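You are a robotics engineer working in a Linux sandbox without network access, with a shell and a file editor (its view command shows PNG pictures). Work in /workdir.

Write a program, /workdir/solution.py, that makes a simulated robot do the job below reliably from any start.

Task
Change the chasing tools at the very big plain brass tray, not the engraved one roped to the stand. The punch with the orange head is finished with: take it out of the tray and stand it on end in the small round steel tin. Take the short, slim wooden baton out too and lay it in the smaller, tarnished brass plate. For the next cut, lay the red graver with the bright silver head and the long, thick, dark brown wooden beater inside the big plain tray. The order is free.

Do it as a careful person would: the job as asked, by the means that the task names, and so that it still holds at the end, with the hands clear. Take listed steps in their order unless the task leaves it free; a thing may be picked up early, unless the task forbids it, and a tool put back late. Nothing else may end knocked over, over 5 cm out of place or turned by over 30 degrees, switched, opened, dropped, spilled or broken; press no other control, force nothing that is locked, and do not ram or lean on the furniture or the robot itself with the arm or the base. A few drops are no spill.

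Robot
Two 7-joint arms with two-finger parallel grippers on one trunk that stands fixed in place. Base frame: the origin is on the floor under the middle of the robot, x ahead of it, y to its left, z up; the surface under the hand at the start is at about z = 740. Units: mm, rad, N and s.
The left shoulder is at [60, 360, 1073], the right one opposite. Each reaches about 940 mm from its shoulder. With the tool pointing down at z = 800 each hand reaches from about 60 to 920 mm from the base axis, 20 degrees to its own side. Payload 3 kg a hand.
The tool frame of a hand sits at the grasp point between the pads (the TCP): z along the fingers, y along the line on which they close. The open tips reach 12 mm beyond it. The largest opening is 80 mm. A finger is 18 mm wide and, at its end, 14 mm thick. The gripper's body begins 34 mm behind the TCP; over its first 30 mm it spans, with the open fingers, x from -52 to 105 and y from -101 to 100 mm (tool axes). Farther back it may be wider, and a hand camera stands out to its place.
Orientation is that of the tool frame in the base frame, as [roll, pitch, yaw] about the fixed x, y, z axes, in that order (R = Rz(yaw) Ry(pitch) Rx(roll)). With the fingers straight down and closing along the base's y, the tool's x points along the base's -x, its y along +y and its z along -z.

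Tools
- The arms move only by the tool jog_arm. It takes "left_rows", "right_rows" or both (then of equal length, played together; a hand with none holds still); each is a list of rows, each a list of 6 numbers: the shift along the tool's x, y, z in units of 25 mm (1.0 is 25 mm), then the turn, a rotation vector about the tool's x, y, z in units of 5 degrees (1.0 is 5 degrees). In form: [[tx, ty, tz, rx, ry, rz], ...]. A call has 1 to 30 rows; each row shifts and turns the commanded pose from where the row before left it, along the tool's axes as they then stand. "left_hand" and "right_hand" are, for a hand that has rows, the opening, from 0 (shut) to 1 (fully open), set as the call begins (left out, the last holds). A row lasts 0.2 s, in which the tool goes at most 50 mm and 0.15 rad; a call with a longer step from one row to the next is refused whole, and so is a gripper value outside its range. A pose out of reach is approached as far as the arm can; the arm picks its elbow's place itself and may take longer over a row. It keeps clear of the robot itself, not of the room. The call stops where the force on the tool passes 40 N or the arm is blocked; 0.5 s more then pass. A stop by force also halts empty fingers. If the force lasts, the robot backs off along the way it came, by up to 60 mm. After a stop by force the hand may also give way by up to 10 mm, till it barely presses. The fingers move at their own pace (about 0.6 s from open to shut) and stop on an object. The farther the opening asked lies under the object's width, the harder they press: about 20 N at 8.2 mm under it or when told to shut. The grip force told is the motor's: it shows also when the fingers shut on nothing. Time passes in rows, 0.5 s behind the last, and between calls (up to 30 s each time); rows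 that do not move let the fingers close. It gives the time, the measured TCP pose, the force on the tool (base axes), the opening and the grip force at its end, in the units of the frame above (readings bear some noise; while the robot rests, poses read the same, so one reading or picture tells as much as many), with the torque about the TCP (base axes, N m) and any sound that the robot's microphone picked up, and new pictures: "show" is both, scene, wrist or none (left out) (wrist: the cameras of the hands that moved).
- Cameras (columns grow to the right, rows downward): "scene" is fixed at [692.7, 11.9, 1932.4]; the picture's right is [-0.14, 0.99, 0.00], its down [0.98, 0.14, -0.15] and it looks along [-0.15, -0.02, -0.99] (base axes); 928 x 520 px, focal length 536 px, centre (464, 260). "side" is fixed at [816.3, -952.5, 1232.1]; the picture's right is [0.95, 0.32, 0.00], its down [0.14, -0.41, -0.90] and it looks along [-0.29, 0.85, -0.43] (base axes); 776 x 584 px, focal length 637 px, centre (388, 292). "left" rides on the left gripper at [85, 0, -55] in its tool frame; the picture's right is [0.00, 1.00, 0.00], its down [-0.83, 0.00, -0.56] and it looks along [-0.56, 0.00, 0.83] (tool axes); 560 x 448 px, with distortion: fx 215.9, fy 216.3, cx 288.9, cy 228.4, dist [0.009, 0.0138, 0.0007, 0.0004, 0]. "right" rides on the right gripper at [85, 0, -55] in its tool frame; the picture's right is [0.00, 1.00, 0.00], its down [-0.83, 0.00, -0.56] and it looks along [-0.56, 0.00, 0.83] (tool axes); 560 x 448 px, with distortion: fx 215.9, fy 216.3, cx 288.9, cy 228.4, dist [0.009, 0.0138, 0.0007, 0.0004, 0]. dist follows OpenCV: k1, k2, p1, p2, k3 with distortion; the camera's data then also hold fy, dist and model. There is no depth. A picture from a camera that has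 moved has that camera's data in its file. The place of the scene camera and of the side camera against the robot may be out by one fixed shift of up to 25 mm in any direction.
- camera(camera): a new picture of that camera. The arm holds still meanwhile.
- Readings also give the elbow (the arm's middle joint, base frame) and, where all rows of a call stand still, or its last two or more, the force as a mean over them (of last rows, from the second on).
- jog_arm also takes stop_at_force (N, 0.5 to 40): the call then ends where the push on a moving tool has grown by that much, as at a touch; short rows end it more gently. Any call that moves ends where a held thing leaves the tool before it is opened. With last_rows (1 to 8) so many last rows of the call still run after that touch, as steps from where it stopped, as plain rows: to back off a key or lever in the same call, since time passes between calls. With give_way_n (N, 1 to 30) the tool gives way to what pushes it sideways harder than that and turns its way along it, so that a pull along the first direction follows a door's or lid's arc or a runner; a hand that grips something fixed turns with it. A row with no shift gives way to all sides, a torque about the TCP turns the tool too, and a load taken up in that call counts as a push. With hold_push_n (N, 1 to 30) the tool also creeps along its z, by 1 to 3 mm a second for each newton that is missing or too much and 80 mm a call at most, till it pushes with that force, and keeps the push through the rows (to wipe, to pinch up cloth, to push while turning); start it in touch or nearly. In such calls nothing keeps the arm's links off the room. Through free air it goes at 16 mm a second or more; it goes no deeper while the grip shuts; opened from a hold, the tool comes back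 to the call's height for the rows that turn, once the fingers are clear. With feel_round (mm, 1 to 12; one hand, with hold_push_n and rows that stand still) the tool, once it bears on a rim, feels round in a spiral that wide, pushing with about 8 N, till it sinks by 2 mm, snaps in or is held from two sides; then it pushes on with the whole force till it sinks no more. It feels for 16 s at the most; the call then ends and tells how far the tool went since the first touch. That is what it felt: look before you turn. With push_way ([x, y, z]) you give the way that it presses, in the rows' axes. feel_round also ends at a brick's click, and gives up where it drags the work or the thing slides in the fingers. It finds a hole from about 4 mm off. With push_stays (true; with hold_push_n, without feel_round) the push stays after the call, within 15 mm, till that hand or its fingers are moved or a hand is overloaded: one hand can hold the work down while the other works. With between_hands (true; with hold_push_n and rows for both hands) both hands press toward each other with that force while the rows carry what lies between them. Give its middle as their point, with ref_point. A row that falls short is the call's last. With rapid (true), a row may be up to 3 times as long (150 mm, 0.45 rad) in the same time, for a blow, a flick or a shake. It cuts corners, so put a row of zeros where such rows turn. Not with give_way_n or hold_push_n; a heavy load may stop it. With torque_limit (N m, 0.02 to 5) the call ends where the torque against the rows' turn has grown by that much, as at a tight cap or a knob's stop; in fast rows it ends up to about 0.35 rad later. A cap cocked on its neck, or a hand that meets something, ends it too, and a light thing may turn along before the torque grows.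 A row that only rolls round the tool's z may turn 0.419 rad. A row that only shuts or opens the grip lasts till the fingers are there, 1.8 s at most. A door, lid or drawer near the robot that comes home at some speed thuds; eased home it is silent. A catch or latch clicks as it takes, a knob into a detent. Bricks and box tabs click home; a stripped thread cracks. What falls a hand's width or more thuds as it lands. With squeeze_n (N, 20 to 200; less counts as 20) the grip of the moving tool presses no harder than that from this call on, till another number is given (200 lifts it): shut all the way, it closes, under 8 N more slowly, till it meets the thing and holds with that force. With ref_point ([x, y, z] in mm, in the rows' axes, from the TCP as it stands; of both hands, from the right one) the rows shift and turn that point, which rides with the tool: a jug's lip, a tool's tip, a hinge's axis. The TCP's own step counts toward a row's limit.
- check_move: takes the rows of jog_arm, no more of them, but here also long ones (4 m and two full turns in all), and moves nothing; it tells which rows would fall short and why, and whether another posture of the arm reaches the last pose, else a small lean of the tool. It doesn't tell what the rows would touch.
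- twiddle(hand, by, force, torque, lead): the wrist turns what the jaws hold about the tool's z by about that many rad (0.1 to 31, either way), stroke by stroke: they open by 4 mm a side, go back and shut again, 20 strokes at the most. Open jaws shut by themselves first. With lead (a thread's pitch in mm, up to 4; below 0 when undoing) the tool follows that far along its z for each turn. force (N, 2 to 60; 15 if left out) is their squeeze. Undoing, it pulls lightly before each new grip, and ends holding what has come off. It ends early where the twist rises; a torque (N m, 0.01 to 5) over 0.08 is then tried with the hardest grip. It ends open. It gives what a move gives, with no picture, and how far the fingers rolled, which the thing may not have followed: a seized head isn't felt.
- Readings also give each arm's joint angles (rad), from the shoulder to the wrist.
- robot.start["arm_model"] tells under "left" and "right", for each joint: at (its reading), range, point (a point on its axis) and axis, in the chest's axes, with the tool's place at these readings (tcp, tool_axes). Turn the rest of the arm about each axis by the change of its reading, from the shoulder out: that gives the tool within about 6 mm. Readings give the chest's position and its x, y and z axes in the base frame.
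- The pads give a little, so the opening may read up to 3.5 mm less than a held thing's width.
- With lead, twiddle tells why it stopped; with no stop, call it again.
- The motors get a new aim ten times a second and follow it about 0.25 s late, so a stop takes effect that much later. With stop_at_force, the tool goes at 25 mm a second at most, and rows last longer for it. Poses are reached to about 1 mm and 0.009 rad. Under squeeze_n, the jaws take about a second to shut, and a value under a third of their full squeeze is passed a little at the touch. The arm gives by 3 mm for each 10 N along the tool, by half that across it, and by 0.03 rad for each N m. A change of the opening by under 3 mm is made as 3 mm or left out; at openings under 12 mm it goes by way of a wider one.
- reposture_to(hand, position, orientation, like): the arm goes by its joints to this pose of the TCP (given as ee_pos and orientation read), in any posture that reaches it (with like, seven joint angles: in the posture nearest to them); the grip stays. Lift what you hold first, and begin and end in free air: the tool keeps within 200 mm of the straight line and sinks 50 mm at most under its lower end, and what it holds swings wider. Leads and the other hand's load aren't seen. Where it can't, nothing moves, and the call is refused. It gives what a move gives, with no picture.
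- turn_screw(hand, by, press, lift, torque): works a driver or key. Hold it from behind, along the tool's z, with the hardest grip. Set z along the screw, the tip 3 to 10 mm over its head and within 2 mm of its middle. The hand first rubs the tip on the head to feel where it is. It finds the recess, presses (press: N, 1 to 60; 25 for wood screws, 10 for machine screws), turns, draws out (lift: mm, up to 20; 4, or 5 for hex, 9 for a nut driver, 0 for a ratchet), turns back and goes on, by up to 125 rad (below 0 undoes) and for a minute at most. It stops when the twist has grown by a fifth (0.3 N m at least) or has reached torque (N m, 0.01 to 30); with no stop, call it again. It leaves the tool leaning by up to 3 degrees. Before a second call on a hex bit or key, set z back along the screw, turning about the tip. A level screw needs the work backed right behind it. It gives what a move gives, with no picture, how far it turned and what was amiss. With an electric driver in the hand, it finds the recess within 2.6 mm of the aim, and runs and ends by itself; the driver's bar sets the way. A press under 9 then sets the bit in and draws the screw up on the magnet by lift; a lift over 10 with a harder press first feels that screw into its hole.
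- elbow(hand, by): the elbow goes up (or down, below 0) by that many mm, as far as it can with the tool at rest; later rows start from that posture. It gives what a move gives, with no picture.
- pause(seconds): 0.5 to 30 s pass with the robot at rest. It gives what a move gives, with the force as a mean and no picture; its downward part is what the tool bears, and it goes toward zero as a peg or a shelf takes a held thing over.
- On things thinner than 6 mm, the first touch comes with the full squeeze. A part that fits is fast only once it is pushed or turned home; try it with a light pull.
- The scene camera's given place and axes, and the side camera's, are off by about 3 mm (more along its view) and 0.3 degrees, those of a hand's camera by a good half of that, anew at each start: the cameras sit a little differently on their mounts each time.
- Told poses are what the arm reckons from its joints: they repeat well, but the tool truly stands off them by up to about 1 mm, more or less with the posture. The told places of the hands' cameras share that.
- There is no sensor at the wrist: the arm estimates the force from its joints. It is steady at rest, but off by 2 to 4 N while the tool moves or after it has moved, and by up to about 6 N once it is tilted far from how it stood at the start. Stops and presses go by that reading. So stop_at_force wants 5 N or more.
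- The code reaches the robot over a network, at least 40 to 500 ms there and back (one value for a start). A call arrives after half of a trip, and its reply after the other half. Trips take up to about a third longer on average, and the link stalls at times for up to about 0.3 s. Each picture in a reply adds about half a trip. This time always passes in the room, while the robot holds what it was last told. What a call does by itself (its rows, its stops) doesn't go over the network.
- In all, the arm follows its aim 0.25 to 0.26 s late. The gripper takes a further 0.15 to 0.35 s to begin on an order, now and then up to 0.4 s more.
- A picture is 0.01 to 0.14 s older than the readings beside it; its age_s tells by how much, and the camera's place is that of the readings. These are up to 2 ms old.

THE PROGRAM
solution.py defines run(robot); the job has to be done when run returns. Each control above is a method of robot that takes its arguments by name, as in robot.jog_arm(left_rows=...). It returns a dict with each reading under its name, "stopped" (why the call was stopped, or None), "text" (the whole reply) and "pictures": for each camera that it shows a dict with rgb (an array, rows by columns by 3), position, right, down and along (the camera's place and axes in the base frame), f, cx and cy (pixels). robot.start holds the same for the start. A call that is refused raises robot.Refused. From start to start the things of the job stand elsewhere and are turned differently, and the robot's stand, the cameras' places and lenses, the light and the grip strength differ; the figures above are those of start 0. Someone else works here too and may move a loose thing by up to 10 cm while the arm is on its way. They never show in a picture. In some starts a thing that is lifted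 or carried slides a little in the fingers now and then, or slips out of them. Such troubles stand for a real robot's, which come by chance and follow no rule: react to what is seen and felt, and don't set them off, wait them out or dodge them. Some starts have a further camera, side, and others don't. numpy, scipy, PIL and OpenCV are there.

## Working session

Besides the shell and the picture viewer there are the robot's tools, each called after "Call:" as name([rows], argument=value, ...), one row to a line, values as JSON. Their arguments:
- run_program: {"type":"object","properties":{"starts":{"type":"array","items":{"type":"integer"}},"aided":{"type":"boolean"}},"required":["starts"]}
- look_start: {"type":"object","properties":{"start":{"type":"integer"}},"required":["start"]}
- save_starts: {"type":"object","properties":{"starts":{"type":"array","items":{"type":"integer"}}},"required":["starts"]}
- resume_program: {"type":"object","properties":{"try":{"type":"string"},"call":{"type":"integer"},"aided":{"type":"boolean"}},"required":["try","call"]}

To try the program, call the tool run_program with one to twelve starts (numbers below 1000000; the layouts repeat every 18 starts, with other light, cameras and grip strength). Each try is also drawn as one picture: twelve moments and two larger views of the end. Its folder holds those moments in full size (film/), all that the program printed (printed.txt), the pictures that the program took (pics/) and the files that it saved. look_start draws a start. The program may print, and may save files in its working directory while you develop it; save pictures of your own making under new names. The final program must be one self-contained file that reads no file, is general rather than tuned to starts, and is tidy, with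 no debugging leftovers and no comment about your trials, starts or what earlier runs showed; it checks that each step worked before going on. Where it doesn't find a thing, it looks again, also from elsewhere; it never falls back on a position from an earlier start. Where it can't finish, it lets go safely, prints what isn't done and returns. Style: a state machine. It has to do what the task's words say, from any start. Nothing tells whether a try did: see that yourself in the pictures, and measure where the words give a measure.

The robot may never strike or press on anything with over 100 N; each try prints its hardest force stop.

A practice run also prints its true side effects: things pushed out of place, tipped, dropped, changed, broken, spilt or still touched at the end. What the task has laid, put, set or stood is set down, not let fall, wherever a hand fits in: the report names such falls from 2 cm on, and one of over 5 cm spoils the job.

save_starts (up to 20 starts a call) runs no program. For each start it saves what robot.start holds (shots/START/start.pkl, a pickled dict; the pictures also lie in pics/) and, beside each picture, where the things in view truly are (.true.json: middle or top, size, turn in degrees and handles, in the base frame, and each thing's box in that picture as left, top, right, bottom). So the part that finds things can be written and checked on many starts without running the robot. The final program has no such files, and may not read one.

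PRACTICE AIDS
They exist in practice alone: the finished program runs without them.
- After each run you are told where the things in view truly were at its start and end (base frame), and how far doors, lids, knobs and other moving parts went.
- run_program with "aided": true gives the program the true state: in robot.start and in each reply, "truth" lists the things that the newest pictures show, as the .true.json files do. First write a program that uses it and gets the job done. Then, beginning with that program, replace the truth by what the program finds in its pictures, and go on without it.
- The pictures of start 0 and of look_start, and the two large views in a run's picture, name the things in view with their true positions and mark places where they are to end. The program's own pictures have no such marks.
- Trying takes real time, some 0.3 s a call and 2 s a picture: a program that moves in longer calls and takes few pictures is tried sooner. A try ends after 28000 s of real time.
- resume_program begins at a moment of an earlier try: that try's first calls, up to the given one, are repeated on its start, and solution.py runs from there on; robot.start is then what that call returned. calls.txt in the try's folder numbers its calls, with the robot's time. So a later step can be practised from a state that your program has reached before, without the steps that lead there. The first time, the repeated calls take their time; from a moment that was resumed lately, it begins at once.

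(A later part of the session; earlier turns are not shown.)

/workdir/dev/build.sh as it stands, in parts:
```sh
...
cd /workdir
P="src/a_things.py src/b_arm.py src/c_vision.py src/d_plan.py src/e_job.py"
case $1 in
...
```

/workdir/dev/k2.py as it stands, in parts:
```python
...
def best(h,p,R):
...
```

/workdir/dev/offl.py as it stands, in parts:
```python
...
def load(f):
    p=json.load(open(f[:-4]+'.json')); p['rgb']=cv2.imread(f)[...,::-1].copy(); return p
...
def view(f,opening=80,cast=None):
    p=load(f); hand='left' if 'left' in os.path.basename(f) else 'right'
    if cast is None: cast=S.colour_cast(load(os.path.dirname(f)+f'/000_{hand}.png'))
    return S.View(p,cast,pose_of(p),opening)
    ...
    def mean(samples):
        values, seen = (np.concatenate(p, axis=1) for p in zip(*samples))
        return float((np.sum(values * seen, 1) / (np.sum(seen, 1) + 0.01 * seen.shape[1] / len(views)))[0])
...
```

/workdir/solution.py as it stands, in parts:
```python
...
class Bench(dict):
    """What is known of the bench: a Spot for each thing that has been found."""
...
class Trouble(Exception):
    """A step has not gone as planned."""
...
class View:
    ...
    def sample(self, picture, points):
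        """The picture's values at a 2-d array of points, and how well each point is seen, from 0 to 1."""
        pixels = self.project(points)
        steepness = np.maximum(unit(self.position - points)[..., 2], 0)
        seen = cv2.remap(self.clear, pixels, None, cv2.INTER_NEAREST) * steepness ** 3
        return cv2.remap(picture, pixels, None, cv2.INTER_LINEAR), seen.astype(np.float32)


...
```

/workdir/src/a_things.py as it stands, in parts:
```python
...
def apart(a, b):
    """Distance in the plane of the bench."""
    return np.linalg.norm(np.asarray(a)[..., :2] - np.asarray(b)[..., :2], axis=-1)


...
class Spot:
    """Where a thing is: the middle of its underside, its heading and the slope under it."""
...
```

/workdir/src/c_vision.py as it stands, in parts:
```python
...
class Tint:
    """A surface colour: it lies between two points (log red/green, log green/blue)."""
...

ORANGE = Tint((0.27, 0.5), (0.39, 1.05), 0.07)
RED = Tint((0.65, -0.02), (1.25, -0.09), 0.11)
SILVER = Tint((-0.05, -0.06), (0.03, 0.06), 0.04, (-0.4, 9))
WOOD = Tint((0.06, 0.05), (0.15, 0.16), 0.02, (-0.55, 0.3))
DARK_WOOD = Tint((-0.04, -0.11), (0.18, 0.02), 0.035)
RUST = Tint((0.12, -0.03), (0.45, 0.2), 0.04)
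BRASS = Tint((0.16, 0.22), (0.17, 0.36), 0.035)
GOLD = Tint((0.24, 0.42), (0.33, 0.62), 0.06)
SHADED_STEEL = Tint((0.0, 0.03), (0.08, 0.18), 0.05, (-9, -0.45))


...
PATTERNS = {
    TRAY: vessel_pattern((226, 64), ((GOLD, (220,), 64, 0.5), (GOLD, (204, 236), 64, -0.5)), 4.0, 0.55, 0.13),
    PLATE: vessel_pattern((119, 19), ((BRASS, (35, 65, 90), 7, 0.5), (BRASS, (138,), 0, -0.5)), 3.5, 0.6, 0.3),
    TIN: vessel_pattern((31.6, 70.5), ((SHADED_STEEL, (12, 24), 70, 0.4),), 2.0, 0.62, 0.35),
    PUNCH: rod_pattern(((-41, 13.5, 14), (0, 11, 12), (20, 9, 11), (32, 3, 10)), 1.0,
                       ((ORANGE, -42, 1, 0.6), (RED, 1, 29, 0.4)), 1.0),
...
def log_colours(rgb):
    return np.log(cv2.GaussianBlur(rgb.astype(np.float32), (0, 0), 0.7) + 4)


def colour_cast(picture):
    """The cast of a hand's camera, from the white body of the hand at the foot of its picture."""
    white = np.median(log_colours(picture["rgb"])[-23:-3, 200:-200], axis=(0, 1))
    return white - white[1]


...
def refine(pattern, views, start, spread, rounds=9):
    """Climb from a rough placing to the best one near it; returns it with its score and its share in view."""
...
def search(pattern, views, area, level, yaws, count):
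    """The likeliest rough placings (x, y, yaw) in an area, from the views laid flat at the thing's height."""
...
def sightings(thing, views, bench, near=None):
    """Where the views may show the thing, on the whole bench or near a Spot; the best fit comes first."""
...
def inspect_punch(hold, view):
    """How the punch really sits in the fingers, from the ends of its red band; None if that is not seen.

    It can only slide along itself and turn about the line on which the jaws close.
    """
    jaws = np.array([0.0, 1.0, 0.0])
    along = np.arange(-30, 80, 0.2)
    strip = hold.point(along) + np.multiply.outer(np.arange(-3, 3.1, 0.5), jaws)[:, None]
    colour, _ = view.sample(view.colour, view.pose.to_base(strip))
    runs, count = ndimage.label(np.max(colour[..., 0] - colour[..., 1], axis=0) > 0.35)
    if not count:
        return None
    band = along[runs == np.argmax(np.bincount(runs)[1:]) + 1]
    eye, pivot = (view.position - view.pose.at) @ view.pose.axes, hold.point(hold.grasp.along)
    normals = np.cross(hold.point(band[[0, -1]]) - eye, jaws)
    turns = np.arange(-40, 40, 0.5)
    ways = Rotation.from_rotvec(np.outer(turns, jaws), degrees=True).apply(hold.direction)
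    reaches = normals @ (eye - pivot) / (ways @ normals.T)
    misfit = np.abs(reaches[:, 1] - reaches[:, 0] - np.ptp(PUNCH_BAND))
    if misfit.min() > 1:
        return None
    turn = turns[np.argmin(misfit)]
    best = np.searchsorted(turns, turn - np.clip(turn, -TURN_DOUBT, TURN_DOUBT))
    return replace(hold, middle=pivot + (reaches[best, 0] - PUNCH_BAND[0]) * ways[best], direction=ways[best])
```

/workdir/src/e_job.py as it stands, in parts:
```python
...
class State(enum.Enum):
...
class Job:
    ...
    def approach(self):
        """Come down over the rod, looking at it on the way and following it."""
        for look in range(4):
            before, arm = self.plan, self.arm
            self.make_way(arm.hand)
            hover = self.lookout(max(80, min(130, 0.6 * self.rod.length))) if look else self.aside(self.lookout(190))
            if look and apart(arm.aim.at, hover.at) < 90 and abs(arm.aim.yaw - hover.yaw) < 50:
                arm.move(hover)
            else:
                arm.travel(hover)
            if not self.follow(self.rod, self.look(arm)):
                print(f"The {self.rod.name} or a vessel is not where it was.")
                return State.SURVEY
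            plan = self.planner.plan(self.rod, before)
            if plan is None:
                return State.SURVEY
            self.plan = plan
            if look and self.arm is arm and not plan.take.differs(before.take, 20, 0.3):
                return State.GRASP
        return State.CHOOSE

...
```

```bash
cd /workdir && cat > dev/o5.py <<'EOF'
import pickle,numpy as np
np.set_printoptions(precision=3,suppress=True,linewidth=200)
D=pickle.load(open('dev/o3.pkl','rb')); K=list(D)
for h in('left','right'):
    c=np.array([D[k][h]['short baton'][0][:2]-D[k][h]['body'][0][:2] for k in K])
    I=np.argsort(c[:,1])
    for i in list(I[:6])+list(I[-3:])+[I[70],I[71]]:
        o=D[K[i]][h]
        print(h,K[i],K[i]%18,c[i],'raw',o['short baton'][0],'body',o['body'][:,:2].ravel(),o['body'][0,2].round(2),'fing',o['finger'].mean((0,1)),'med',o['median'][1:].mean(0),'plate',o['tarnished plate'][0][:2]-o['body'][0][:2],'punch',o['orange-headed punch'][0][:2]-o['body'][0][:2])
EOF
python3 dev/o5.py
```

```text
left 173395 1 [0.086 0.046] raw [ 0.186  0.207 -0.201] body [0.1   0.161 0.052 0.194 0.104 0.133] 4.67 fing [0.029 0.051 4.992] med [0.11  0.202 4.635] plate [0.129 0.292] punch [0.295 0.689]
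left 585006 6 [0.104 0.095] raw [ 0.176  0.172 -0.195] body [0.072 0.077 0.061 0.048 0.073 0.069] 4.99 fing [0.05  0.063 5.122] med [0.107 0.165 4.825] plate [0.146 0.308] punch [0.314 0.683]
left 0 0 [0.106 0.099] raw [ 0.134  0.14  -0.115] body [0.028 0.04  0.027 0.037 0.022 0.031] 5.12 fing [0.008 0.033 5.168] med [0.07  0.138 4.836] plate [0.163 0.281] punch [0.304 0.647]
left 405000 0 [0.107 0.1  ] raw [ 0.171  0.184 -0.164] body [0.063 0.084 0.052 0.054 0.064 0.074] 5.02 fing [0.04  0.063 5.131] med [0.105 0.182 4.807] plate [0.162 0.266] punch [0.313 0.665]
left 77777 17 [0.104 0.1  ] raw [ 0.113  0.129 -0.111] body [0.009 0.029 0.001 0.014 0.007 0.031] 5.0 fing [-0.013  0.022  5.15 ] med [0.053 0.134 4.813] plate [0.156 0.28 ] punch [0.311 0.638]
left 303240 12 [0.108 0.1  ] raw [ 0.161  0.167 -0.157] body [0.053 0.068 0.047 0.045 0.051 0.064] 5.04 fing [0.034 0.054 5.101] med [0.095 0.167 4.845] plate [0.167 0.281] punch [0.306 0.648]
left 128954 2 [0.116 0.129] raw [ 0.188  0.196 -0.166] body [0.071 0.067 0.069 0.067 0.082 0.09 ] 5.05 fing [0.056 0.069 5.082] med [0.118 0.185 4.766] plate [0.17  0.298] punch [0.317 0.653]
left 775644 6 [0.12 0.13] raw [ 0.142  0.171 -0.19 ] body [0.022 0.041 0.025 0.043 0.033 0.063] 5.04 fing [0.009 0.045 5.064] med [0.07  0.158 4.866] plate [nan nan] punch [0.335 0.723]
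left 226 10 [0.13  0.131] raw [ 0.166  0.147 -0.128] body [0.036 0.016 0.045 0.028 0.054 0.048] 5.04 fing [0.03  0.033 5.035] med [0.097 0.143 4.601] plate [0.188 0.328] punch [0.344 0.693]
left 291146 14 [0.114 0.116] raw [ 0.163  0.167 -0.042] body [0.048 0.051 0.051 0.048 0.055 0.059] 5.06 fing [0.032 0.048 5.108] med [0.109 0.181 4.699] plate [0.174 0.301] punch [0.319 0.694]
left 250003 1 [0.106 0.117] raw [ 0.167  0.194 -0.171] body [0.061 0.077 0.053 0.066 0.067 0.09 ] 5.07 fing [0.038 0.074 5.132] med [0.099 0.182 4.782] plate [0.165 0.307] punch [0.314 0.699]
right 824362 16 [0.099 0.076] raw [ 0.15   0.137 -0.07 ] body [0.051 0.061 0.049 0.049 0.054 0.055] 4.83 fing [0.04  0.054 4.863] med [0.095 0.145 4.68 ] plate [0.166 0.281] punch [0.221 0.438]
right 989230 4 [0.092 0.077] raw [ 0.138  0.13  -0.07 ] body [0.046 0.053 0.042 0.043 0.046 0.051] 4.94 fing [0.023 0.04  5.037] med [0.087 0.132 4.784] plate [0.158 0.265] punch [0.279 0.565]
right 336963 3 [0.09  0.078] raw [ 0.147  0.152 -0.053] body [0.057 0.073 0.06  0.072 0.064 0.078] 4.97 fing [0.041 0.069 5.027] med [0.106 0.172 4.725] plate [0.167 0.28 ] punch [0.323 0.65 ]
right 918443 11 [0.099 0.083] raw [ 0.143  0.167 -0.053] body [0.044 0.084 0.048 0.082 0.053 0.089] 4.98 fing [0.032 0.079 4.986] med [0.092 0.173 4.68 ] plate [0.167 0.276] punch [0.262 0.511]
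right 766011 3 [0.088 0.083] raw [ 0.13   0.14  -0.038] body [0.042 0.057 0.042 0.054 0.045 0.06 ] 4.95 fing [0.02  0.053 5.032] med [0.085 0.162 4.766] plate [0.16  0.284] punch [0.18 0.35]
right 778820 14 [0.102 0.084] raw [ 0.149  0.159 -0.246] body [0.047 0.076 0.042 0.057 0.049 0.077] 5.01 fing [0.025 0.054 5.113] med [0.087 0.167 4.83 ] plate [0.161 0.272] punch [0.353 0.626]
right 33166 10 [0.105 0.12 ] raw [ 0.124  0.151 -0.27 ] body [0.02  0.031 0.018 0.027 0.02  0.031] 5.06 fing [-0.002  0.026  5.048] med [0.055 0.12  4.809] plate [0.161 0.284] punch [nan nan]
right 972133 7 [0.121 0.121] raw [ 0.18   0.185 -0.184] body [0.059 0.064 0.059 0.064 0.064 0.069] 4.98 fing [0.041 0.062 5.111] med [0.104 0.158 4.729] plate [0.168 0.291] punch [nan nan]
right 360010 10 [0.114 0.124] raw [ 0.112  0.16  -0.343] body [-0.003  0.035 -0.003  0.032  0.003  0.043] 4.87 fing [-0.021  0.035  4.946] med [0.036 0.121 4.734] plate [0.166 0.285] punch [nan nan]
right 450001 1 [0.102 0.101] raw [ 0.13   0.139 -0.144] body [0.028 0.038 0.027 0.032 0.034 0.048] 4.95 fing [0.008 0.032 4.966] med [0.061 0.114 4.696] plate [0.166 0.28 ] punch [0.357 0.773]
right 817147 1 [0.111 0.101] raw [ 0.172  0.24  -0.161] body [0.061 0.139 0.061 0.123 0.072 0.143] 4.94 fing [0.044 0.127 5.14 ] med [0.098 0.217 4.956] plate [0.167 0.278] punch [0.283 0.463]
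```

```bash
cd /workdir && cat > dev/o6.py <<'EOF'
import pickle,numpy as np
np.set_printoptions(precision=3,suppress=True,linewidth=200)
D=pickle.load(open('dev/o3.pkl','rb')); K=list(D)
for h in('left','right'):
    print(h)
    d=np.array([D[k][h]['body'][0][:2]-D[k][h]['finger'][0].mean(0)[:2] for k in K]); print('body-finger',np.percentile(d,[0,1,10,50,90,99,100],axis=0).T)
    d=np.array([D[k][h]['finger'][0][0]-D[k][h]['finger'][0][1] for k in K]); print('f1-f2',np.percentile(d,[0,1,10,50,90,99,100],axis=0).T)
    est={'body0':lambda o:o['body'][0],'fing0':lambda o:o['finger'][0].mean(0),'half':lambda o:(o['body'][0]+o['finger'][0].mean(0))/2,'third':lambda o:(o['body'][0]+o['finger'][0].sum(0))/3,
      'half012':lambda o:(o['body'].mean(0)+o['finger'].mean((0,1)))/2}
    for e,fn in est.items():
        s=''
        for n,i in(('short baton',0),('tarnished plate',0)):
            c=np.array([D[k][h][n][i][:2]-fn(D[k][h])[:2] for k in K]); c=c[~np.isnan(c).any(1)]
            if len(c): s+=f' | {n[-6:]} {np.median(c,0)} min {c.min(0)} max {c.max(0)}'
        print(f'{e:8s}',s)
EOF
python3 dev/o6.py; cat src/d_plan.py | grep -n "setbacks" ; python3 - <<'EOF'
import sys; sys.path.insert(0,'/workdir/dev')
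import pickle,cv2,os,numpy as np,json
runs,R=pickle.load(open('/workdir/dev/o2.pkl','rb'))
os.chdir('/workdir')
for h in('left','right'):
    A=np.array([cv2.imread(os.path.dirname(fs[0])+f'/000_{h}.png') for fs in runs.values()],np.float32)
    J=[json.load(open(os.path.dirname(fs[0])+f'/000_{h}.json')) for fs in runs.values()]
    print(h,A.shape,{k:(min(j[k] for j in J),max(j[k] for j in J)) for k in('f','cx','cy')})
    m=A.mean(0).astype(np.uint8); s=np.clip(A.std(0)*4,0,255).astype(np.uint8)
    for im in(m,s):
        for x in(85,480): cv2.rectangle(im,(x,375),(x+25,400),(0,0,255),1)
        cv2.rectangle(im,(200,425),(360,445),(0,0,255),1)
    cv2.imwrite(f'v/{h}.png',np.hstack([m,s]))
cv2.imwrite('v/a.png',np.vstack([cv2.imread('v/left.png')[200:],cv2.imread('v/right.png')[200:]]))
EOF
```

```text
left
body-finger [[ 0.012  0.013  0.019  0.023  0.027  0.048  0.074]
 [-0.016 -0.008  0.002  0.009  0.015  0.035  0.114]]
f1-f2 [[-0.042 -0.022 -0.013 -0.005  0.005  0.016  0.063]
 [-0.053 -0.04  -0.015 -0.001  0.013  0.022  0.028]
 [-0.406 -0.367 -0.257 -0.144  0.017  0.079  0.11 ]]
body0     |  baton [0.114 0.117] min [0.086 0.046] max [0.13  0.131] |  plate [0.168 0.296] min [0.129 0.266] max [0.188 0.341]
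fing0     |  baton [0.137 0.125] min [0.12  0.099] max [0.162 0.16 ] |  plate [0.191 0.304] min [0.162 0.279] max [0.218 0.405]
half      |  baton [0.125 0.121] min [0.112 0.097] max [0.137 0.133] |  plate [0.18 0.3 ] min [0.154 0.276] max [0.195 0.349]
third     |  baton [0.129 0.123] min [0.114 0.097] max [0.143 0.134] |  plate [0.184 0.301] min [0.157 0.279] max [0.2   0.368]
half012   |  baton [0.123 0.117] min [0.115 0.1  ] max [0.132 0.128] |  plate [0.178 0.295] min [0.159 0.276] max [0.19  0.346]
right
body-finger [[ 0.012  0.013  0.017  0.021  0.025  0.03   0.038]
 [-0.007 -0.006  0.     0.01   0.015  0.021  0.053]]
f1-f2 [[-0.027 -0.022 -0.013 -0.006  0.003  0.007  0.01 ]
 [-0.035 -0.028 -0.014  0.     0.014  0.022  0.024]
 [-0.42  -0.389 -0.323 -0.214 -0.052  0.016  0.031]]
body0     |  baton [0.107 0.101] min [0.088 0.076] max [0.121 0.124] |  plate [0.164 0.28 ] min [0.153 0.26 ] max [0.178 0.299]
fing0     |  baton [0.128 0.11 ] min [0.106 0.08 ] max [0.153 0.156] |  plate [0.185 0.289] min [0.174 0.267] max [0.197 0.313]
half      |  baton [0.118 0.106] min [0.098 0.078] max [0.134 0.13 ] |  plate [0.175 0.284] min [0.165 0.269] max [0.187 0.299]
third     |  baton [0.122 0.107] min [0.101 0.079] max [0.14  0.139] |  plate [0.178 0.285] min [0.168 0.27 ] max [0.19 0.3 ]
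half012   |  baton [0.116 0.104] min [0.097 0.078] max [0.137 0.136] |  plate [0.173 0.284] min [0.164 0.267] max [0.182 0.297]
101:        self.setbacks = collections.Counter()       # by rod, hand and flip
157:            setbacks = self.setbacks[rod, grasp.hand, grasp.flip]
158:            return grasp.cost + twist / 300 + np.sum((strain / 170) ** 2) - 1.5 * kept + setbacks
left (149, 448, 560, 3) {'f': (215.9, 215.9), 'cx': (288.9, 288.9), 'cy': (228.4, 228.4)}
right (149, 448, 560, 3) {'f': (215.9, 215.9), 'cx': (288.9, 288.9), 'cy': (228.4, 228.4)}
```

View /workdir/v/a.png

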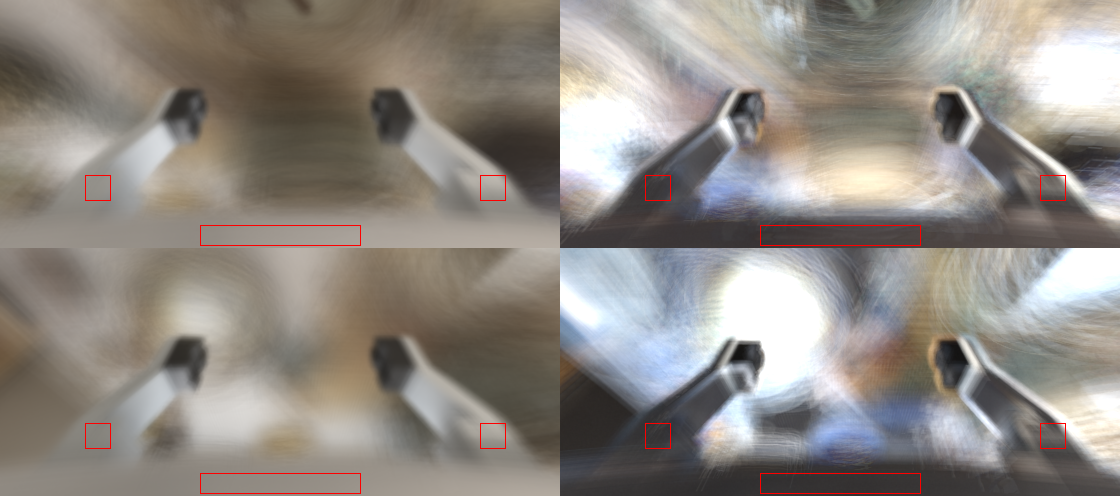

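```bash
cd /workdir && cat src/d_plan.py
```

```text
# ------------------------------------------------------------------ planning

SAFE_GAPS = (10.0, 4.0)     # room kept round the hand: a roomy plan is tried first
# How the punch is in the tin: its point's distance from the middle toward the wall it leans on, and its lean.
UPRIGHT = (10.0, 9.0)
ASLANT = (-28.0, 39.0)      # once its point has slipped across the floor
TIN_OPENING = 20.0          # with which the fingers fit into the tin
PUNCH_APEX = 105.0          # laid askew on the tray's slope, the punch rolls back round this place on its axis


@dataclass
class Grasp:
    """A way to hold a lying rod.

    along is the place on the rod, flip is 180 where the hand's camera is on
    the working end's side, and skew is the turn that the closing jaws give the rod.
    """
    hand: str
    along: float
    flip: float
    pitch: float
    roll: float
    skew: float
    cost: float

    def opening(self, rod):
        skew = np.radians(abs(self.skew))
        across = (rod.width(self.along) + 2 * FINGER_HALF_WIDTH * np.sin(skew)) / np.cos(skew)
        return float(min(Arm.FULL_OPENING, across + (34 if rod is BEATER else 24)))

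    def pose(self, rod, spot, taking):
        """The hand's pose when it takes the rod from the spot, or lays it there: as deep as the fingers go."""
        pose = Pose(spot.along(self.along), spot.yaw + self.flip + taking * self.skew, self.pitch, taking * self.roll)
        return pose.moved((tip_depth(replace(pose, roll=self.roll), self.opening(rod)) + 1) * UP)


def grasps(rod, final):
    """The grasps worth trying, best first; final ones suit the way to the rod's home."""
    if rod is BEATER:
        # Held on the handle's side of its balance, the handle comes to rest against the hand.
        ways = [(along, flip, pitch, 0, skew, (10 - along) / 20 + 5 * (flip == 0) + abs(skew) / 2)
                for along in range(10, -101 if final else -141, -10)
                for flip, pitch in ((180, along / 25 - 23), (0, 16)) for skew in (0, -8, 8)]
    elif rod is PUNCH and final:
        ways = [(-37, 180, pitch, 0, skew, (35 + pitch) / 4 + abs(skew) / 10)
                for pitch in (-35, -30, -25) for skew in (0, -15, 15)]
    elif rod is BATON:
        ways = [(along, flip, pitch, roll, skew, abs(along) / 10 + abs(pitch) / 12 + abs(roll) / 12 + abs(skew) / 8)
                for along, flip, pitch, roll, skew in itertools.product(
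                    (0, -18, 18), (0, 180), (0, -12, 12, -24), (0, -6, 6), (0, -15, 15))]
    else:
        ways = [(along, flip, pitch, 0, skew, abs(along + 12) / 15 + abs(pitch) / 20 + abs(skew) / 15)
                for along, flip, pitch, skew in itertools.product(
                    (-12, -24, -35, 2, 16), (0, 180), (0, -15, -30, 15), (0, -15, 15, -30, 30, -45, 45))]
        # Beside the tray's wall the hand leans over the rim; the fingers then need the tool's thick part.
        ways += [(-24, flip, 0, roll, skew, 0.8 + abs(roll) / 5 + abs(skew) / 15)
                 for flip, roll, skew in itertools.product((0, 180), (-6, 6, -9, 9), (0, -15, 15))]
    return sorted((Grasp(hand, *way) for way in ways for hand in HANDS), key=lambda grasp: grasp.cost)


@dataclass
class Hold:
    """A rod in a hand: its middle and its direction, in the tool's axes."""
    rod: Rod
    grasp: Grasp
    middle: np.ndarray
    direction: np.ndarray

    @classmethod
    def of(cls, rod, grasp, spot):
        pose = grasp.pose(rod, spot, False)
        ends = spot.along(np.array([-0.5, 0.5]) * rod.length) + np.outer(rod.heights, UP) / 2
        ends = (ends - pose.at) @ pose.axes
        return cls(rod, grasp, ends.mean(0), unit(ends[1] - ends[0]))

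    def point(self, along):
        return self.middle + np.multiply.outer(along, self.direction)

    def bulk(self):
        """Points round the rod, with room for its sag."""
        along = np.linspace(-0.53, 0.53, 40) * self.rod.length
        radii = self.rod.width(along)[:, None] / 2 + 4
        return np.vstack([self.point(along) + radii * way for way in np.vstack([np.eye(3), -np.eye(3)])])


@dataclass
class Plan:
    grasp: Grasp
    take: Pose
    put: Pose
    stage: Spot = None      # where the rod is laid on the way, if it cannot go straight home


class Planner:
    """Chooses a hand, a grasp and a place that are within reach and clear of the other things."""

    def __init__(self, arms, bench):
        self.arms, self.bench = arms, bench
        self.setbacks = collections.Counter()       # by rod, hand and flip
        self.repose = None                          # the heading at which the punch was found at rest in the tray

    def fits(self, hand, pose, opening, rod, gap, fingers_ignore=()):
        """Whether the arm reaches the pose and the hand has room there."""
        model = self.arms[hand].model
        if model.overreach(pose):
            return False
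        body = pose.to_base(HAND_BODY)
        return (body[:, 2].min() > TABLE + TRAY.floor + gap and self.bench.clearance(body, (rod,)) > gap
                and self.bench.clearance(pose.to_base(finger_points(opening)), (rod, *fingers_ignore)) > gap / 2
                and model.posture(pose) is not None)

    def is_free(self, rod, spot, gap, ignore=(TRAY, PLATE)):
        """Whether the rod can lie there without touching the other things."""
        points = spot.along(np.linspace(-0.5, 0.5, 30) * rod.length)
        return self.bench.clearance(points, (rod, *ignore)) > max(rod.widths) / 2 + gap

    def home_spots(self, rod, near_yaw):
        """Free places for a rod that is laid in its vessel, the least turned first."""
        middle = self.bench[rod.home].at
        places = [middle] if rod is not GRAVER else [middle + 100 * heading(way) for way in range(0, 360, 30)]
        turns = sorted(range(-180, 181, 10 if rod is not GRAVER else 30), key=abs)
        spots = (self.bench.rest(place, near_yaw + turn) for turn in turns for place in places)
        return (spot for spot in spots if self.is_free(rod, spot, 25))

    def stand_pose(self, hold, yaw, foot, lean):
        """The hand's pose with the punch leaning toward yaw and its point just over the tin's floor."""
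        pitch = np.degrees(np.arctan2(hold.direction[0], hold.direction[2])) - lean
        pose = Pose(self.bench[TIN].at + (TIN.floor + 2) * UP + foot * heading(yaw), yaw, pitch)
        return pose.moved(-pose.axes @ hold.point(PUNCH.length / 2))

    def put_home(self, hold, near_yaw, gap):
        """A pose that sets the held rod down in its vessel, or None; the hand comes with that yaw."""
        rod, grasp = hold.rod, hold.grasp
        arm = self.arms[grasp.hand]
        if rod is PUNCH:
            sideways = arm.model.azimuth(self.bench[TIN].at) - 80 * arm.side
            yaws = sorted(near_yaw + np.arange(-200, 201, 10), key=lambda yaw: abs(wrap(yaw - sideways)))
            poses = (self.stand_pose(hold, yaw, *UPRIGHT) for yaw in yaws)
            return next((pose for pose in poses if pose.at[2] > TABLE + TIN.height + 8
                         and self.fits(arm.hand, pose, TIN_OPENING, rod, gap, (TIN,))), None)
        poses = (grasp.pose(rod, spot, False) for spot in self.home_spots(rod, near_yaw - grasp.flip))
        return next((pose for pose in poses if self.fits(arm.hand, pose, grasp.opening(rod), rod, gap)), None)

    def put(self, hold, near_yaw):
        return next(filter(None, (self.put_home(hold, near_yaw, gap) for gap in SAFE_GAPS)), None)

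    def takes(self, rod, spot, final, gap, prefer=None):
        """The grasps that fit at the spot, best first, each with its pose."""
        def cost(grasp):
            model = self.arms[grasp.hand].model
            twist = abs(wrap(spot.yaw + grasp.flip - model.azimuth(spot.at)))
            strain = np.maximum(np.abs(apart([spot.at, self.bench[rod.home].at], model.shoulder) - 520) - 130, 0)
            kept = (prefer is not None and grasp.hand == prefer.grasp.hand
                    and abs(wrap(spot.yaw + grasp.flip - prefer.take.yaw)) < 90)
            setbacks = self.setbacks[rod, grasp.hand, grasp.flip]
            return grasp.cost + twist / 300 + np.sum((strain / 170) ** 2) - 1.5 * kept + setbacks
        for grasp in sorted(grasps(rod, final), key=cost):
            if not grasp.skew or self.is_free(rod, spot.turned(grasp.skew, grasp.along), gap, ()):
                pose = self.arms[grasp.hand].model.unwound(grasp.pose(rod, spot, True))
                if self.fits(grasp.hand, pose, grasp.opening(rod), rod, gap):
                    yield grasp, pose

    def direct(self, rod, spot, gap, prefer=None):
        tried = set()
        for grasp, take in self.takes(rod, spot, True, gap, prefer):
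            kind = (grasp.hand, grasp.along, grasp.flip, grasp.pitch)
            if kind not in tried:
                tried.add(kind)
                put = self.put_home(Hold.of(rod, grasp, spot), take.yaw, gap)
                if put:
                    return Plan(grasp, take, put)
        return None

    def stages(self, rod):
        """Places where a rod may be laid on its way, to be taken again in a better grasp."""
        spot = self.bench[rod]
        if rod is BEATER and self.bench.vessel_at(spot.at) is None:
            nearer = [self.bench.rest(spot.at + pull * heading(spot.yaw + 180 + turn), spot.yaw)
                      for pull in (60, 100, 140) for turn in (0, -30, 30, -60, 60, 180)]
            return [stage for stage in nearer
                    if self.bench.clearance(stage.along(np.linspace(-0.5, 0.5, 30) * rod.length), (rod,)) > 35]
        if TRAY not in self.bench:
            return []
        # A round, tapered tool stays put on the tray's sloping floor with its point uphill.
        tray, room = self.bench[TRAY], TRAY.floor_radius - rod.length / 2
        uphill = bearing(tray.slope) if self.repose is None else self.repose
        turns = (0,) if rod is PUNCH else (0, 180, -90, 90, -45, 135)
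        places = [tray.at] + [tray.at + 0.6 * room * heading(way) for way in (-90, -135, -45, 180, 0, 90)]
        return [self.bench.rest(place, uphill + turn) for place in places for turn in turns]

    def staged(self, rod, gap, prefer):
        for stage in self.stages(rod):
            if self.is_free(rod, stage, gap) and self.direct(rod, stage, gap):
                for grasp, take in itertools.islice(self.takes(rod, self.bench[rod], False, gap, prefer), 40):
                    put = self.arms[grasp.hand].model.unwound(grasp.pose(rod, stage, False))
                    if abs(put.yaw - take.yaw) <= 180 and self.fits(grasp.hand, put, grasp.opening(rod), rod, gap):
                        return Plan(grasp, take, put, stage)
        return None

    def rescue(self, slant):
        """A plan that takes the punch to a stage from where it is aslant in the tin, or None."""
        arms = sorted(self.arms.values(), key=lambda arm: apart(self.bench[TIN].at, arm.model.shoulder))
        gap = SAFE_GAPS[-1]
        rests = [rest for rest in self.stages(PUNCH) if self.is_free(PUNCH, rest, 25) and self.direct(PUNCH, rest, 10)]
        for turn, rest, arm in itertools.product((0, 15, -15, 30, -30, 45, -45), rests, arms):
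            stage = rest.turned(turn, PUNCH_APEX)
            grasp = Grasp(arm.hand, along=-17, flip=180, pitch=-35, roll=0, skew=0, cost=0)
            take = arm.model.unwound(self.stand_pose(Hold.of(PUNCH, grasp, stage), slant, *ASLANT))
            put = arm.model.unwound(grasp.pose(PUNCH, stage, False))
            if (self.fits(arm.hand, take, TIN_OPENING, PUNCH, gap, (TIN,)) and self.is_free(PUNCH, stage, gap, ())
                    and self.fits(arm.hand, put, grasp.opening(PUNCH), PUNCH, gap)):
                return Plan(grasp, take, put, stage)
        return None

    def plan(self, rod, prefer=None):
        straight = (self.direct(rod, self.bench[rod], gap, prefer) for gap in SAFE_GAPS)
        by_stage = (self.staged(rod, gap, prefer) for gap in SAFE_GAPS)
        return next(filter(None, itertools.chain(straight, by_stage)), None)
```

```bash
cd /workdir && cp -r src dev/src_v4 && python3 - <<'EOF'
def sub(path,a,b):
    s=open(path).read(); assert s.count(a)==1,(a,s.count(a)); open(path,'w').write(s.replace(a,b))
v='src/c_vision.py'
sub(v,'''ORANGE = Tint((0.27, 0.5), (0.39, 1.05), 0.07)
RED = Tint((0.65, -0.02), (1.25, -0.09), 0.11)
SILVER = Tint((-0.05, -0.06), (0.03, 0.06), 0.04, (-0.4, 9))
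WOOD = Tint((0.06, 0.05), (0.15, 0.16), 0.02, (-0.55, 0.3))
DARK_WOOD = Tint((-0.04, -0.11), (0.18, 0.02), 0.035)
RUST = Tint((0.12, -0.03), (0.45, 0.2), 0.04)
BRASS = Tint((0.16, 0.22), (0.17, 0.36), 0.035)
GOLD = Tint((0.24, 0.42), (0.33, 0.62), 0.06)
SHADED_STEEL = Tint((0.0, 0.03), (0.08, 0.18), 0.05, (-9, -0.45))
''','''ORANGE = Tint((0.28, 0.5), (0.4, 1.05), 0.07)
RED = Tint((0.66, -0.02), (1.26, -0.09), 0.11)
SILVER = Tint((-0.04, -0.06), (0.04, 0.06), 0.04, (-0.4, 9))
WOOD = Tint((0.071, 0.054), (0.161, 0.164), 0.02, (-0.55, 0.3))
DARK_WOOD = Tint((-0.03, -0.105), (0.19, 0.025), 0.035)
RUST = Tint((0.13, -0.025), (0.46, 0.205), 0.04)
BRASS = Tint((0.17, 0.225), (0.18, 0.365), 0.035)
GOLD = Tint((0.25, 0.425), (0.34, 0.625), 0.06)
SHADED_STEEL = Tint((0.01, 0.035), (0.09, 0.185), 0.05, (-9, -0.45))
''')
sub(v,'''    """The cast of a hand's camera, from the white body of the hand at the foot of its picture."""
    white = np.median(log_colours(picture["rgb"])[-23:-3, 200:-200], axis=(0, 1))
    return white - white[1]
''','''    """The cast of a hand's camera, from the white body and open fingers at the foot of its picture."""
    colours = log_colours(picture["rgb"])
    parts = (colours[-23:-3, 200:-200], colours[-73:-48, 85:110], colours[-73:-48, -80:-55])
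    white = np.float32([0.5, 0.25, 0.25]) @ [np.median(part, axis=(0, 1)) for part in parts]
    return white - white[1]
''')
sub(v,"axis=0) > 0.35)","axis=0) > 0.36)")
sub('src/e_job.py','''                print(f"The {self.rod.name} or a vessel is not where it was.")
                return State.SURVEY
''','''                raise Trouble(f"the {self.rod.name} or a vessel is not where it was")
''')
EOF
bash dev/build.sh final && diff solution.py dev/final_v4.py; cp dev/o3.pkl dev/o3_v4.pkl
time OMP_NUM_THREADS=1 OPENBLAS_NUM_THREADS=1 python3 dev/o3.py 2>&1 | tail -5; python3 dev/o4.py | head -7
python3 - <<'EOF'
import sys; sys.path.insert(0,'dev')
from offl import *
d='runs/066_start173395/pics/'
c=S.colour_cast(load(d+'000_left.png')); print(c,c.dtype)
vs=[view(d+n+'.png') for n in('003_left','006_left','010_right','012_right')]
b=S.Bench()
for t in S.VESSELS+S.RODS:
    s=S.sightings(t,vs,b)
    print(t.name,[(round(float(x.fit),2),x.spot.at.round().tolist()) for x in s])
    b[t]=s[0].spot
for n in('019_left','237_left','371_left'):
    print(n,[(round(float(x.fit),2),x.spot.at.round().tolist()) for x in S.sightings(S.BATON,[view(d+n+'.png')],b,b[S.BATON])])
EOF
```

```text
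1374 solution.py
470,478c470,478
< ORANGE = Tint((0.28, 0.5), (0.4, 1.05), 0.07)
< RED = Tint((0.66, -0.02), (1.26, -0.09), 0.11)
< SILVER = Tint((-0.04, -0.06), (0.04, 0.06), 0.04, (-0.4, 9))
< WOOD = Tint((0.071, 0.054), (0.161, 0.164), 0.02, (-0.55, 0.3))
< DARK_WOOD = Tint((-0.03, -0.105), (0.19, 0.025), 0.035)
< RUST = Tint((0.13, -0.025), (0.46, 0.205), 0.04)
< BRASS = Tint((0.17, 0.225), (0.18, 0.365), 0.035)
< GOLD = Tint((0.25, 0.425), (0.34, 0.625), 0.06)
< SHADED_STEEL = Tint((0.01, 0.035), (0.09, 0.185), 0.05, (-9, -0.45))
---
> ORANGE = Tint((0.27, 0.5), (0.39, 1.05), 0.07)
> RED = Tint((0.65, -0.02), (1.25, -0.09), 0.11)
> SILVER = Tint((-0.05, -0.06), (0.03, 0.06), 0.04, (-0.4, 9))
> WOOD = Tint((0.06, 0.05), (0.15, 0.16), 0.02, (-0.55, 0.3))
> DARK_WOOD = Tint((-0.04, -0.11), (0.18, 0.02), 0.035)
> RUST = Tint((0.12, -0.03), (0.45, 0.2), 0.04)
> BRASS = Tint((0.16, 0.22), (0.17, 0.36), 0.035)
> GOLD = Tint((0.24, 0.42), (0.33, 0.62), 0.06)
> SHADED_STEEL = Tint((0.0, 0.03), (0.08, 0.18), 0.05, (-9, -0.45))
558,561c558,559
<     """The cast of a hand's camera, from the white body and open fingers at the foot of its picture."""
<     colours = log_colours(picture["rgb"])
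<     parts = (colours[-23:-3, 200:-200], colours[-73:-48, 85:110], colours[-73:-48, -80:-55])
<     white = np.float32([0.5, 0.25, 0.25]) @ [np.median(part, axis=(0, 1)) for part in parts]
---
>     """The cast of a hand's camera, from the white body of the hand at the foot of its picture."""
>     white = np.median(log_colours(picture["rgb"])[-23:-3, 200:-200], axis=(0, 1))
756c754
<     runs, count = ndimage.label(np.max(colour[..., 0] - colour[..., 1], axis=0) > 0.36)
---
>     runs, count = ndimage.label(np.max(colour[..., 0] - colour[..., 1], axis=0) > 0.35)
1216c1214,1215
<                 raise Trouble(f"the {self.rod.name} or a vessel is not where it was")
---
>                 print(f"The {self.rod.name} or a vessel is not where it was.")
>                 return State.SURVEY
big plain tray [1.494 1.625 1.751 1.848] [303240, 210, 358009, 2]
tarnished plate [1.697 1.724 1.776 1.834] [358009, 303, 670085, 630017]
steel tin [1.19  1.321 1.397 1.515] [2, 356196, 358009, 592352]
short baton [0.931 1.035 1.113 1.228] [303240, 585006, 450001, 496909]
orange-headed punch [0.955 1.065 1.13  1.271] [346640, 778820, 834820, 901202]
dark beater [1.152 1.17  1.192 1.249] [630017, 386254, 2, 210]
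red graver [1.161 1.209 1.315 1.404] [356196, 989230, 592352, 173966]
[ 0.06289768  0.         -0.10422564] float32
big plain tray [(1.77, [511.0, 237.0, 740.0]), (0.4, [445.0, 226.0, 740.0]), (0.24, [551.0, 146.0, 740.0])]
tarnished plate [(1.8, [389.0, -347.0, 740.0]), (0.62, [830.0, -452.0, 740.0]), (0.61, [803.0, -451.0, 740.0])]
steel tin [(1.48, [505.0, -105.0, 740.0]), (0.9, [250.0, -244.0, 740.0])]
short baton [(1.07, [508.0, 127.0, 749.0]), (0.76, [310.0, 257.0, 741.0]), (0.71, [309.0, 210.0, 741.0])]
orange-headed punch [(1.22, [434.0, 237.0, 746.0]), (0.8, [290.0, 148.0, 744.0]), (0.77, [276.0, -357.0, 747.0])]
dark beater [(1.27, [781.0, -42.0, 744.0]), (0.8, [170.0, -309.0, 744.0]), (0.69, [177.0, 330.0, 744.0])]
red graver [(1.44, [378.0, -136.0, 744.0]), (0.82, [440.0, 237.0, 747.0]), (0.56, [833.0, 569.0, 744.0])]
019_left [(1.08, [505.0, 129.0, 749.0]), (0.8, [467.0, 129.0, 747.0]), (0.48, [485.0, 49.0, 747.0])]
237_left [(1.16, [506.0, 125.0, 749.0]), (0.82, [449.0, 127.0, 746.0]), (0.68, [445.0, 34.0, 745.0])]
371_left [(1.12, [505.0, 125.0, 749.0]), (0.81, [476.0, 124.0, 747.0]), (0.67, [444.0, 34.0, 746.0])]
real	1m59.305s
user	3m47.874s
sys	0m4.302s
```

```bash
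cd /workdir && cat > dev/o7.py <<'EOF'
from offl import *
import pickle,re
from multiprocessing import Pool
cv2.setNumThreads(1)
np.set_printoptions(precision=3,suppress=True,linewidth=200)
runs,R=pickle.load(open('dev/o2.pkl','rb')); D=pickle.load(open('dev/o3.pkl','rb'))
def one(k):
    d=os.path.dirname(runs[k][0]); best=D[k]['spots']['short baton'][0]; out=[]
    fs=sorted(f for f in glob.glob(d+'/*.png') if re.search(r'_(left|right)\.png$',f))[6:12]
    for f in fs:
        p=json.load(open(f[:-4]+'.json'))
        if S.apart(p['position'],best[:2])>200: continue
        v=view(f)
        b,sc,sh=S.refine(S.PATTERNS[S.BATON],[v],best,(3,3,0,2,0,0),rounds=6)
        if sh>0.7:
            o,c=parts(S.BATON,[v],S.Spot(b[:3],b[3],b[4:]))
            out.append((sc/0.95,k,os.path.basename(f),o,c))
        if len(out)==2: break
    return out
if __name__=='__main__':
    with Pool(2) as P: A=sum(P.map(one,list(runs)),[])
    A.sort(key=lambda a:a[0]); print(len(A),np.percentile([a[0] for a in A],[0,1,5,25,50]))
    for a in A[:12]: print(round(a[0],2),a[1],a[2],a[3],a[4].ravel())
EOF
time OMP_NUM_THREADS=1 OPENBLAS_NUM_THREADS=1 python3 dev/o7.py
```

```text
298 [1.023 1.051 1.098 1.201 1.253]
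1.02 234568 021_left.png [ 0.219  0.855 -0.102] [ 0.117  0.125 -0.104  0.066  0.127  0.01 ]
1.02 834820 020_left.png [ 0.325  0.75  -0.102] [ 0.129  0.118 -0.043  0.063  0.13  -0.028]
1.04 4 021_left.png [ 0.265  0.827 -0.102] [ 0.109  0.1   -0.036  0.07   0.117  0.067]
1.05 944470 022_left.png [ 0.161  0.879 -0.042] [ 0.122  0.117 -0.08   0.06   0.138  0.024]
1.06 801026 020_right.png [ 0.224  0.86  -0.073] [ 0.114  0.101 -0.032  0.046  0.115 -0.004]
1.07 447256 021_left.png [ 0.198  0.864 -0.047] [ 0.124  0.116 -0.085  0.052  0.135  0.02 ]
1.07 2 021_left.png [ 0.239  0.894 -0.117] [ 0.106  0.093 -0.044  0.066  0.124 -0.009]
1.07 225009 020_right.png [ 0.268  0.849 -0.1  ] [ 0.122  0.114 -0.092  0.053  0.118 -0.   ]
1.08 1 020_left.png [ 0.232  0.886 -0.096] [ 0.113  0.108 -0.031  0.065  0.118  0.072]
1.08 745744 018_right.png [ 0.308  0.828 -0.11 ] [ 0.12   0.105 -0.037  0.056  0.113 -0.028]
1.08 173395 019_left.png [ 0.284  0.896 -0.155] [ 0.121  0.105 -0.116  0.035  0.085  0.028]
1.08 90014 020_left.png [ 0.221  0.85  -0.045] [ 0.119  0.121 -0.145  0.055  0.135 -0.002]
real	0m16.872s
user	0m29.798s
sys	0m2.432s
```

Call:
run_program(starts=[173395])

```text
start 173395: the program ran to its end; ended at 277 s after 132 calls; force stops 0; side effects: none; picture: runs/067_start173395/film.png
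truly, at the start (base frame, mm): orange-headed punch middle [438.0, 240.0, 751.0], turned -90.0 degrees; punch tin middle [505.0, -101.0, 775.0], turned 22.0 degrees; short wooden baton middle [510.0, 130.0, 760.0], turned 0.0 degrees; tarnished brass plate middle [390.0, -340.0, 751.0], turned 167.0 degrees; red graver middle [380.0, -129.0, 745.0], turned 0.0 degrees; big blank tray middle [514.0, 240.0, 775.0], turned -90.0 degrees; dark wooden beater middle [776.0, -39.0, 766.0], turned 35.0 degrees; power bank middle [661.0, 536.0, 749.0], turned -180.0 degrees; power bank plug middle [711.0, 536.0, 749.0], turned -178.0 degrees; black footed tray middle [796.0, -444.0, 799.0], turned 0.0 degrees; black footed tray middle [797.0, -442.0, 782.0], turned -45.0 degrees; black footed tray middle [798.0, -440.0, 765.0], turned -90.0 degrees; cream plastic dish middle [603.0, 623.0, 753.0], turned -90.0 degrees; phone clamp jaw middle [692.0, 668.0, 817.0], slid to -0.1 (shut 0.0, open 18.0); black phone middle [718.0, 668.0, 819.0], turned 166.0 degrees
truly, at the end (base frame, mm): orange-headed punch middle [501.0, -82.0, 786.0], turned -159.0 degrees; punch tin middle [505.0, -101.0, 775.0], turned 22.0 degrees; short wooden baton middle [391.0, -346.0, 758.0], turned -1.0 degrees; tarnished brass plate middle [390.0, -340.0, 751.0], turned 167.0 degrees; red graver middle [593.0, 191.0, 757.0], turned -63.0 degrees; big blank tray middle [514.0, 240.0, 775.0], turned -90.0 degrees; dark wooden beater middle [515.0, 240.0, 770.0], turned 35.0 degrees
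truly, parts that move: phone clamp jaw slides from 0 (shut) to 18 (open) mm: -0.1 at the start, -0.1 to -0.1 on the way, -0.1 at the end
```

```bash
cd /workdir && cp solution.py dev/final_v5.py && python3 - <<'EOF'
import glob,re,random
used={int(m.group(1)) for r in glob.glob('runs/*')+glob.glob('shots/*') if (m:=re.search(r'(\d+)$',r))}
random.seed(20251224)
lay=list(range(18))+random.sample(range(18),6); random.shuffle(lay); out=[]
for l in lay:
    while (s:=random.randrange(55555)*18+l) in used: pass
    used.add(s); out.append(s)
print(out[:12]); print(out[12:]); print([s%18 for s in out])
EOF
```

```text
[601671, 904558, 926660, 293826, 44465, 990464, 866492, 688765, 158551, 431307, 159406, 20657]
[853845, 504792, 483812, 657362, 915580, 279719, 935647, 390549, 934871, 696012, 992215, 525835]
[3, 4, 2, 12, 5, 14, 8, 13, 7, 9, 16, 11, 15, 0, 8, 2, 10, 17, 7, 3, 5, 6, 1, 1]
```

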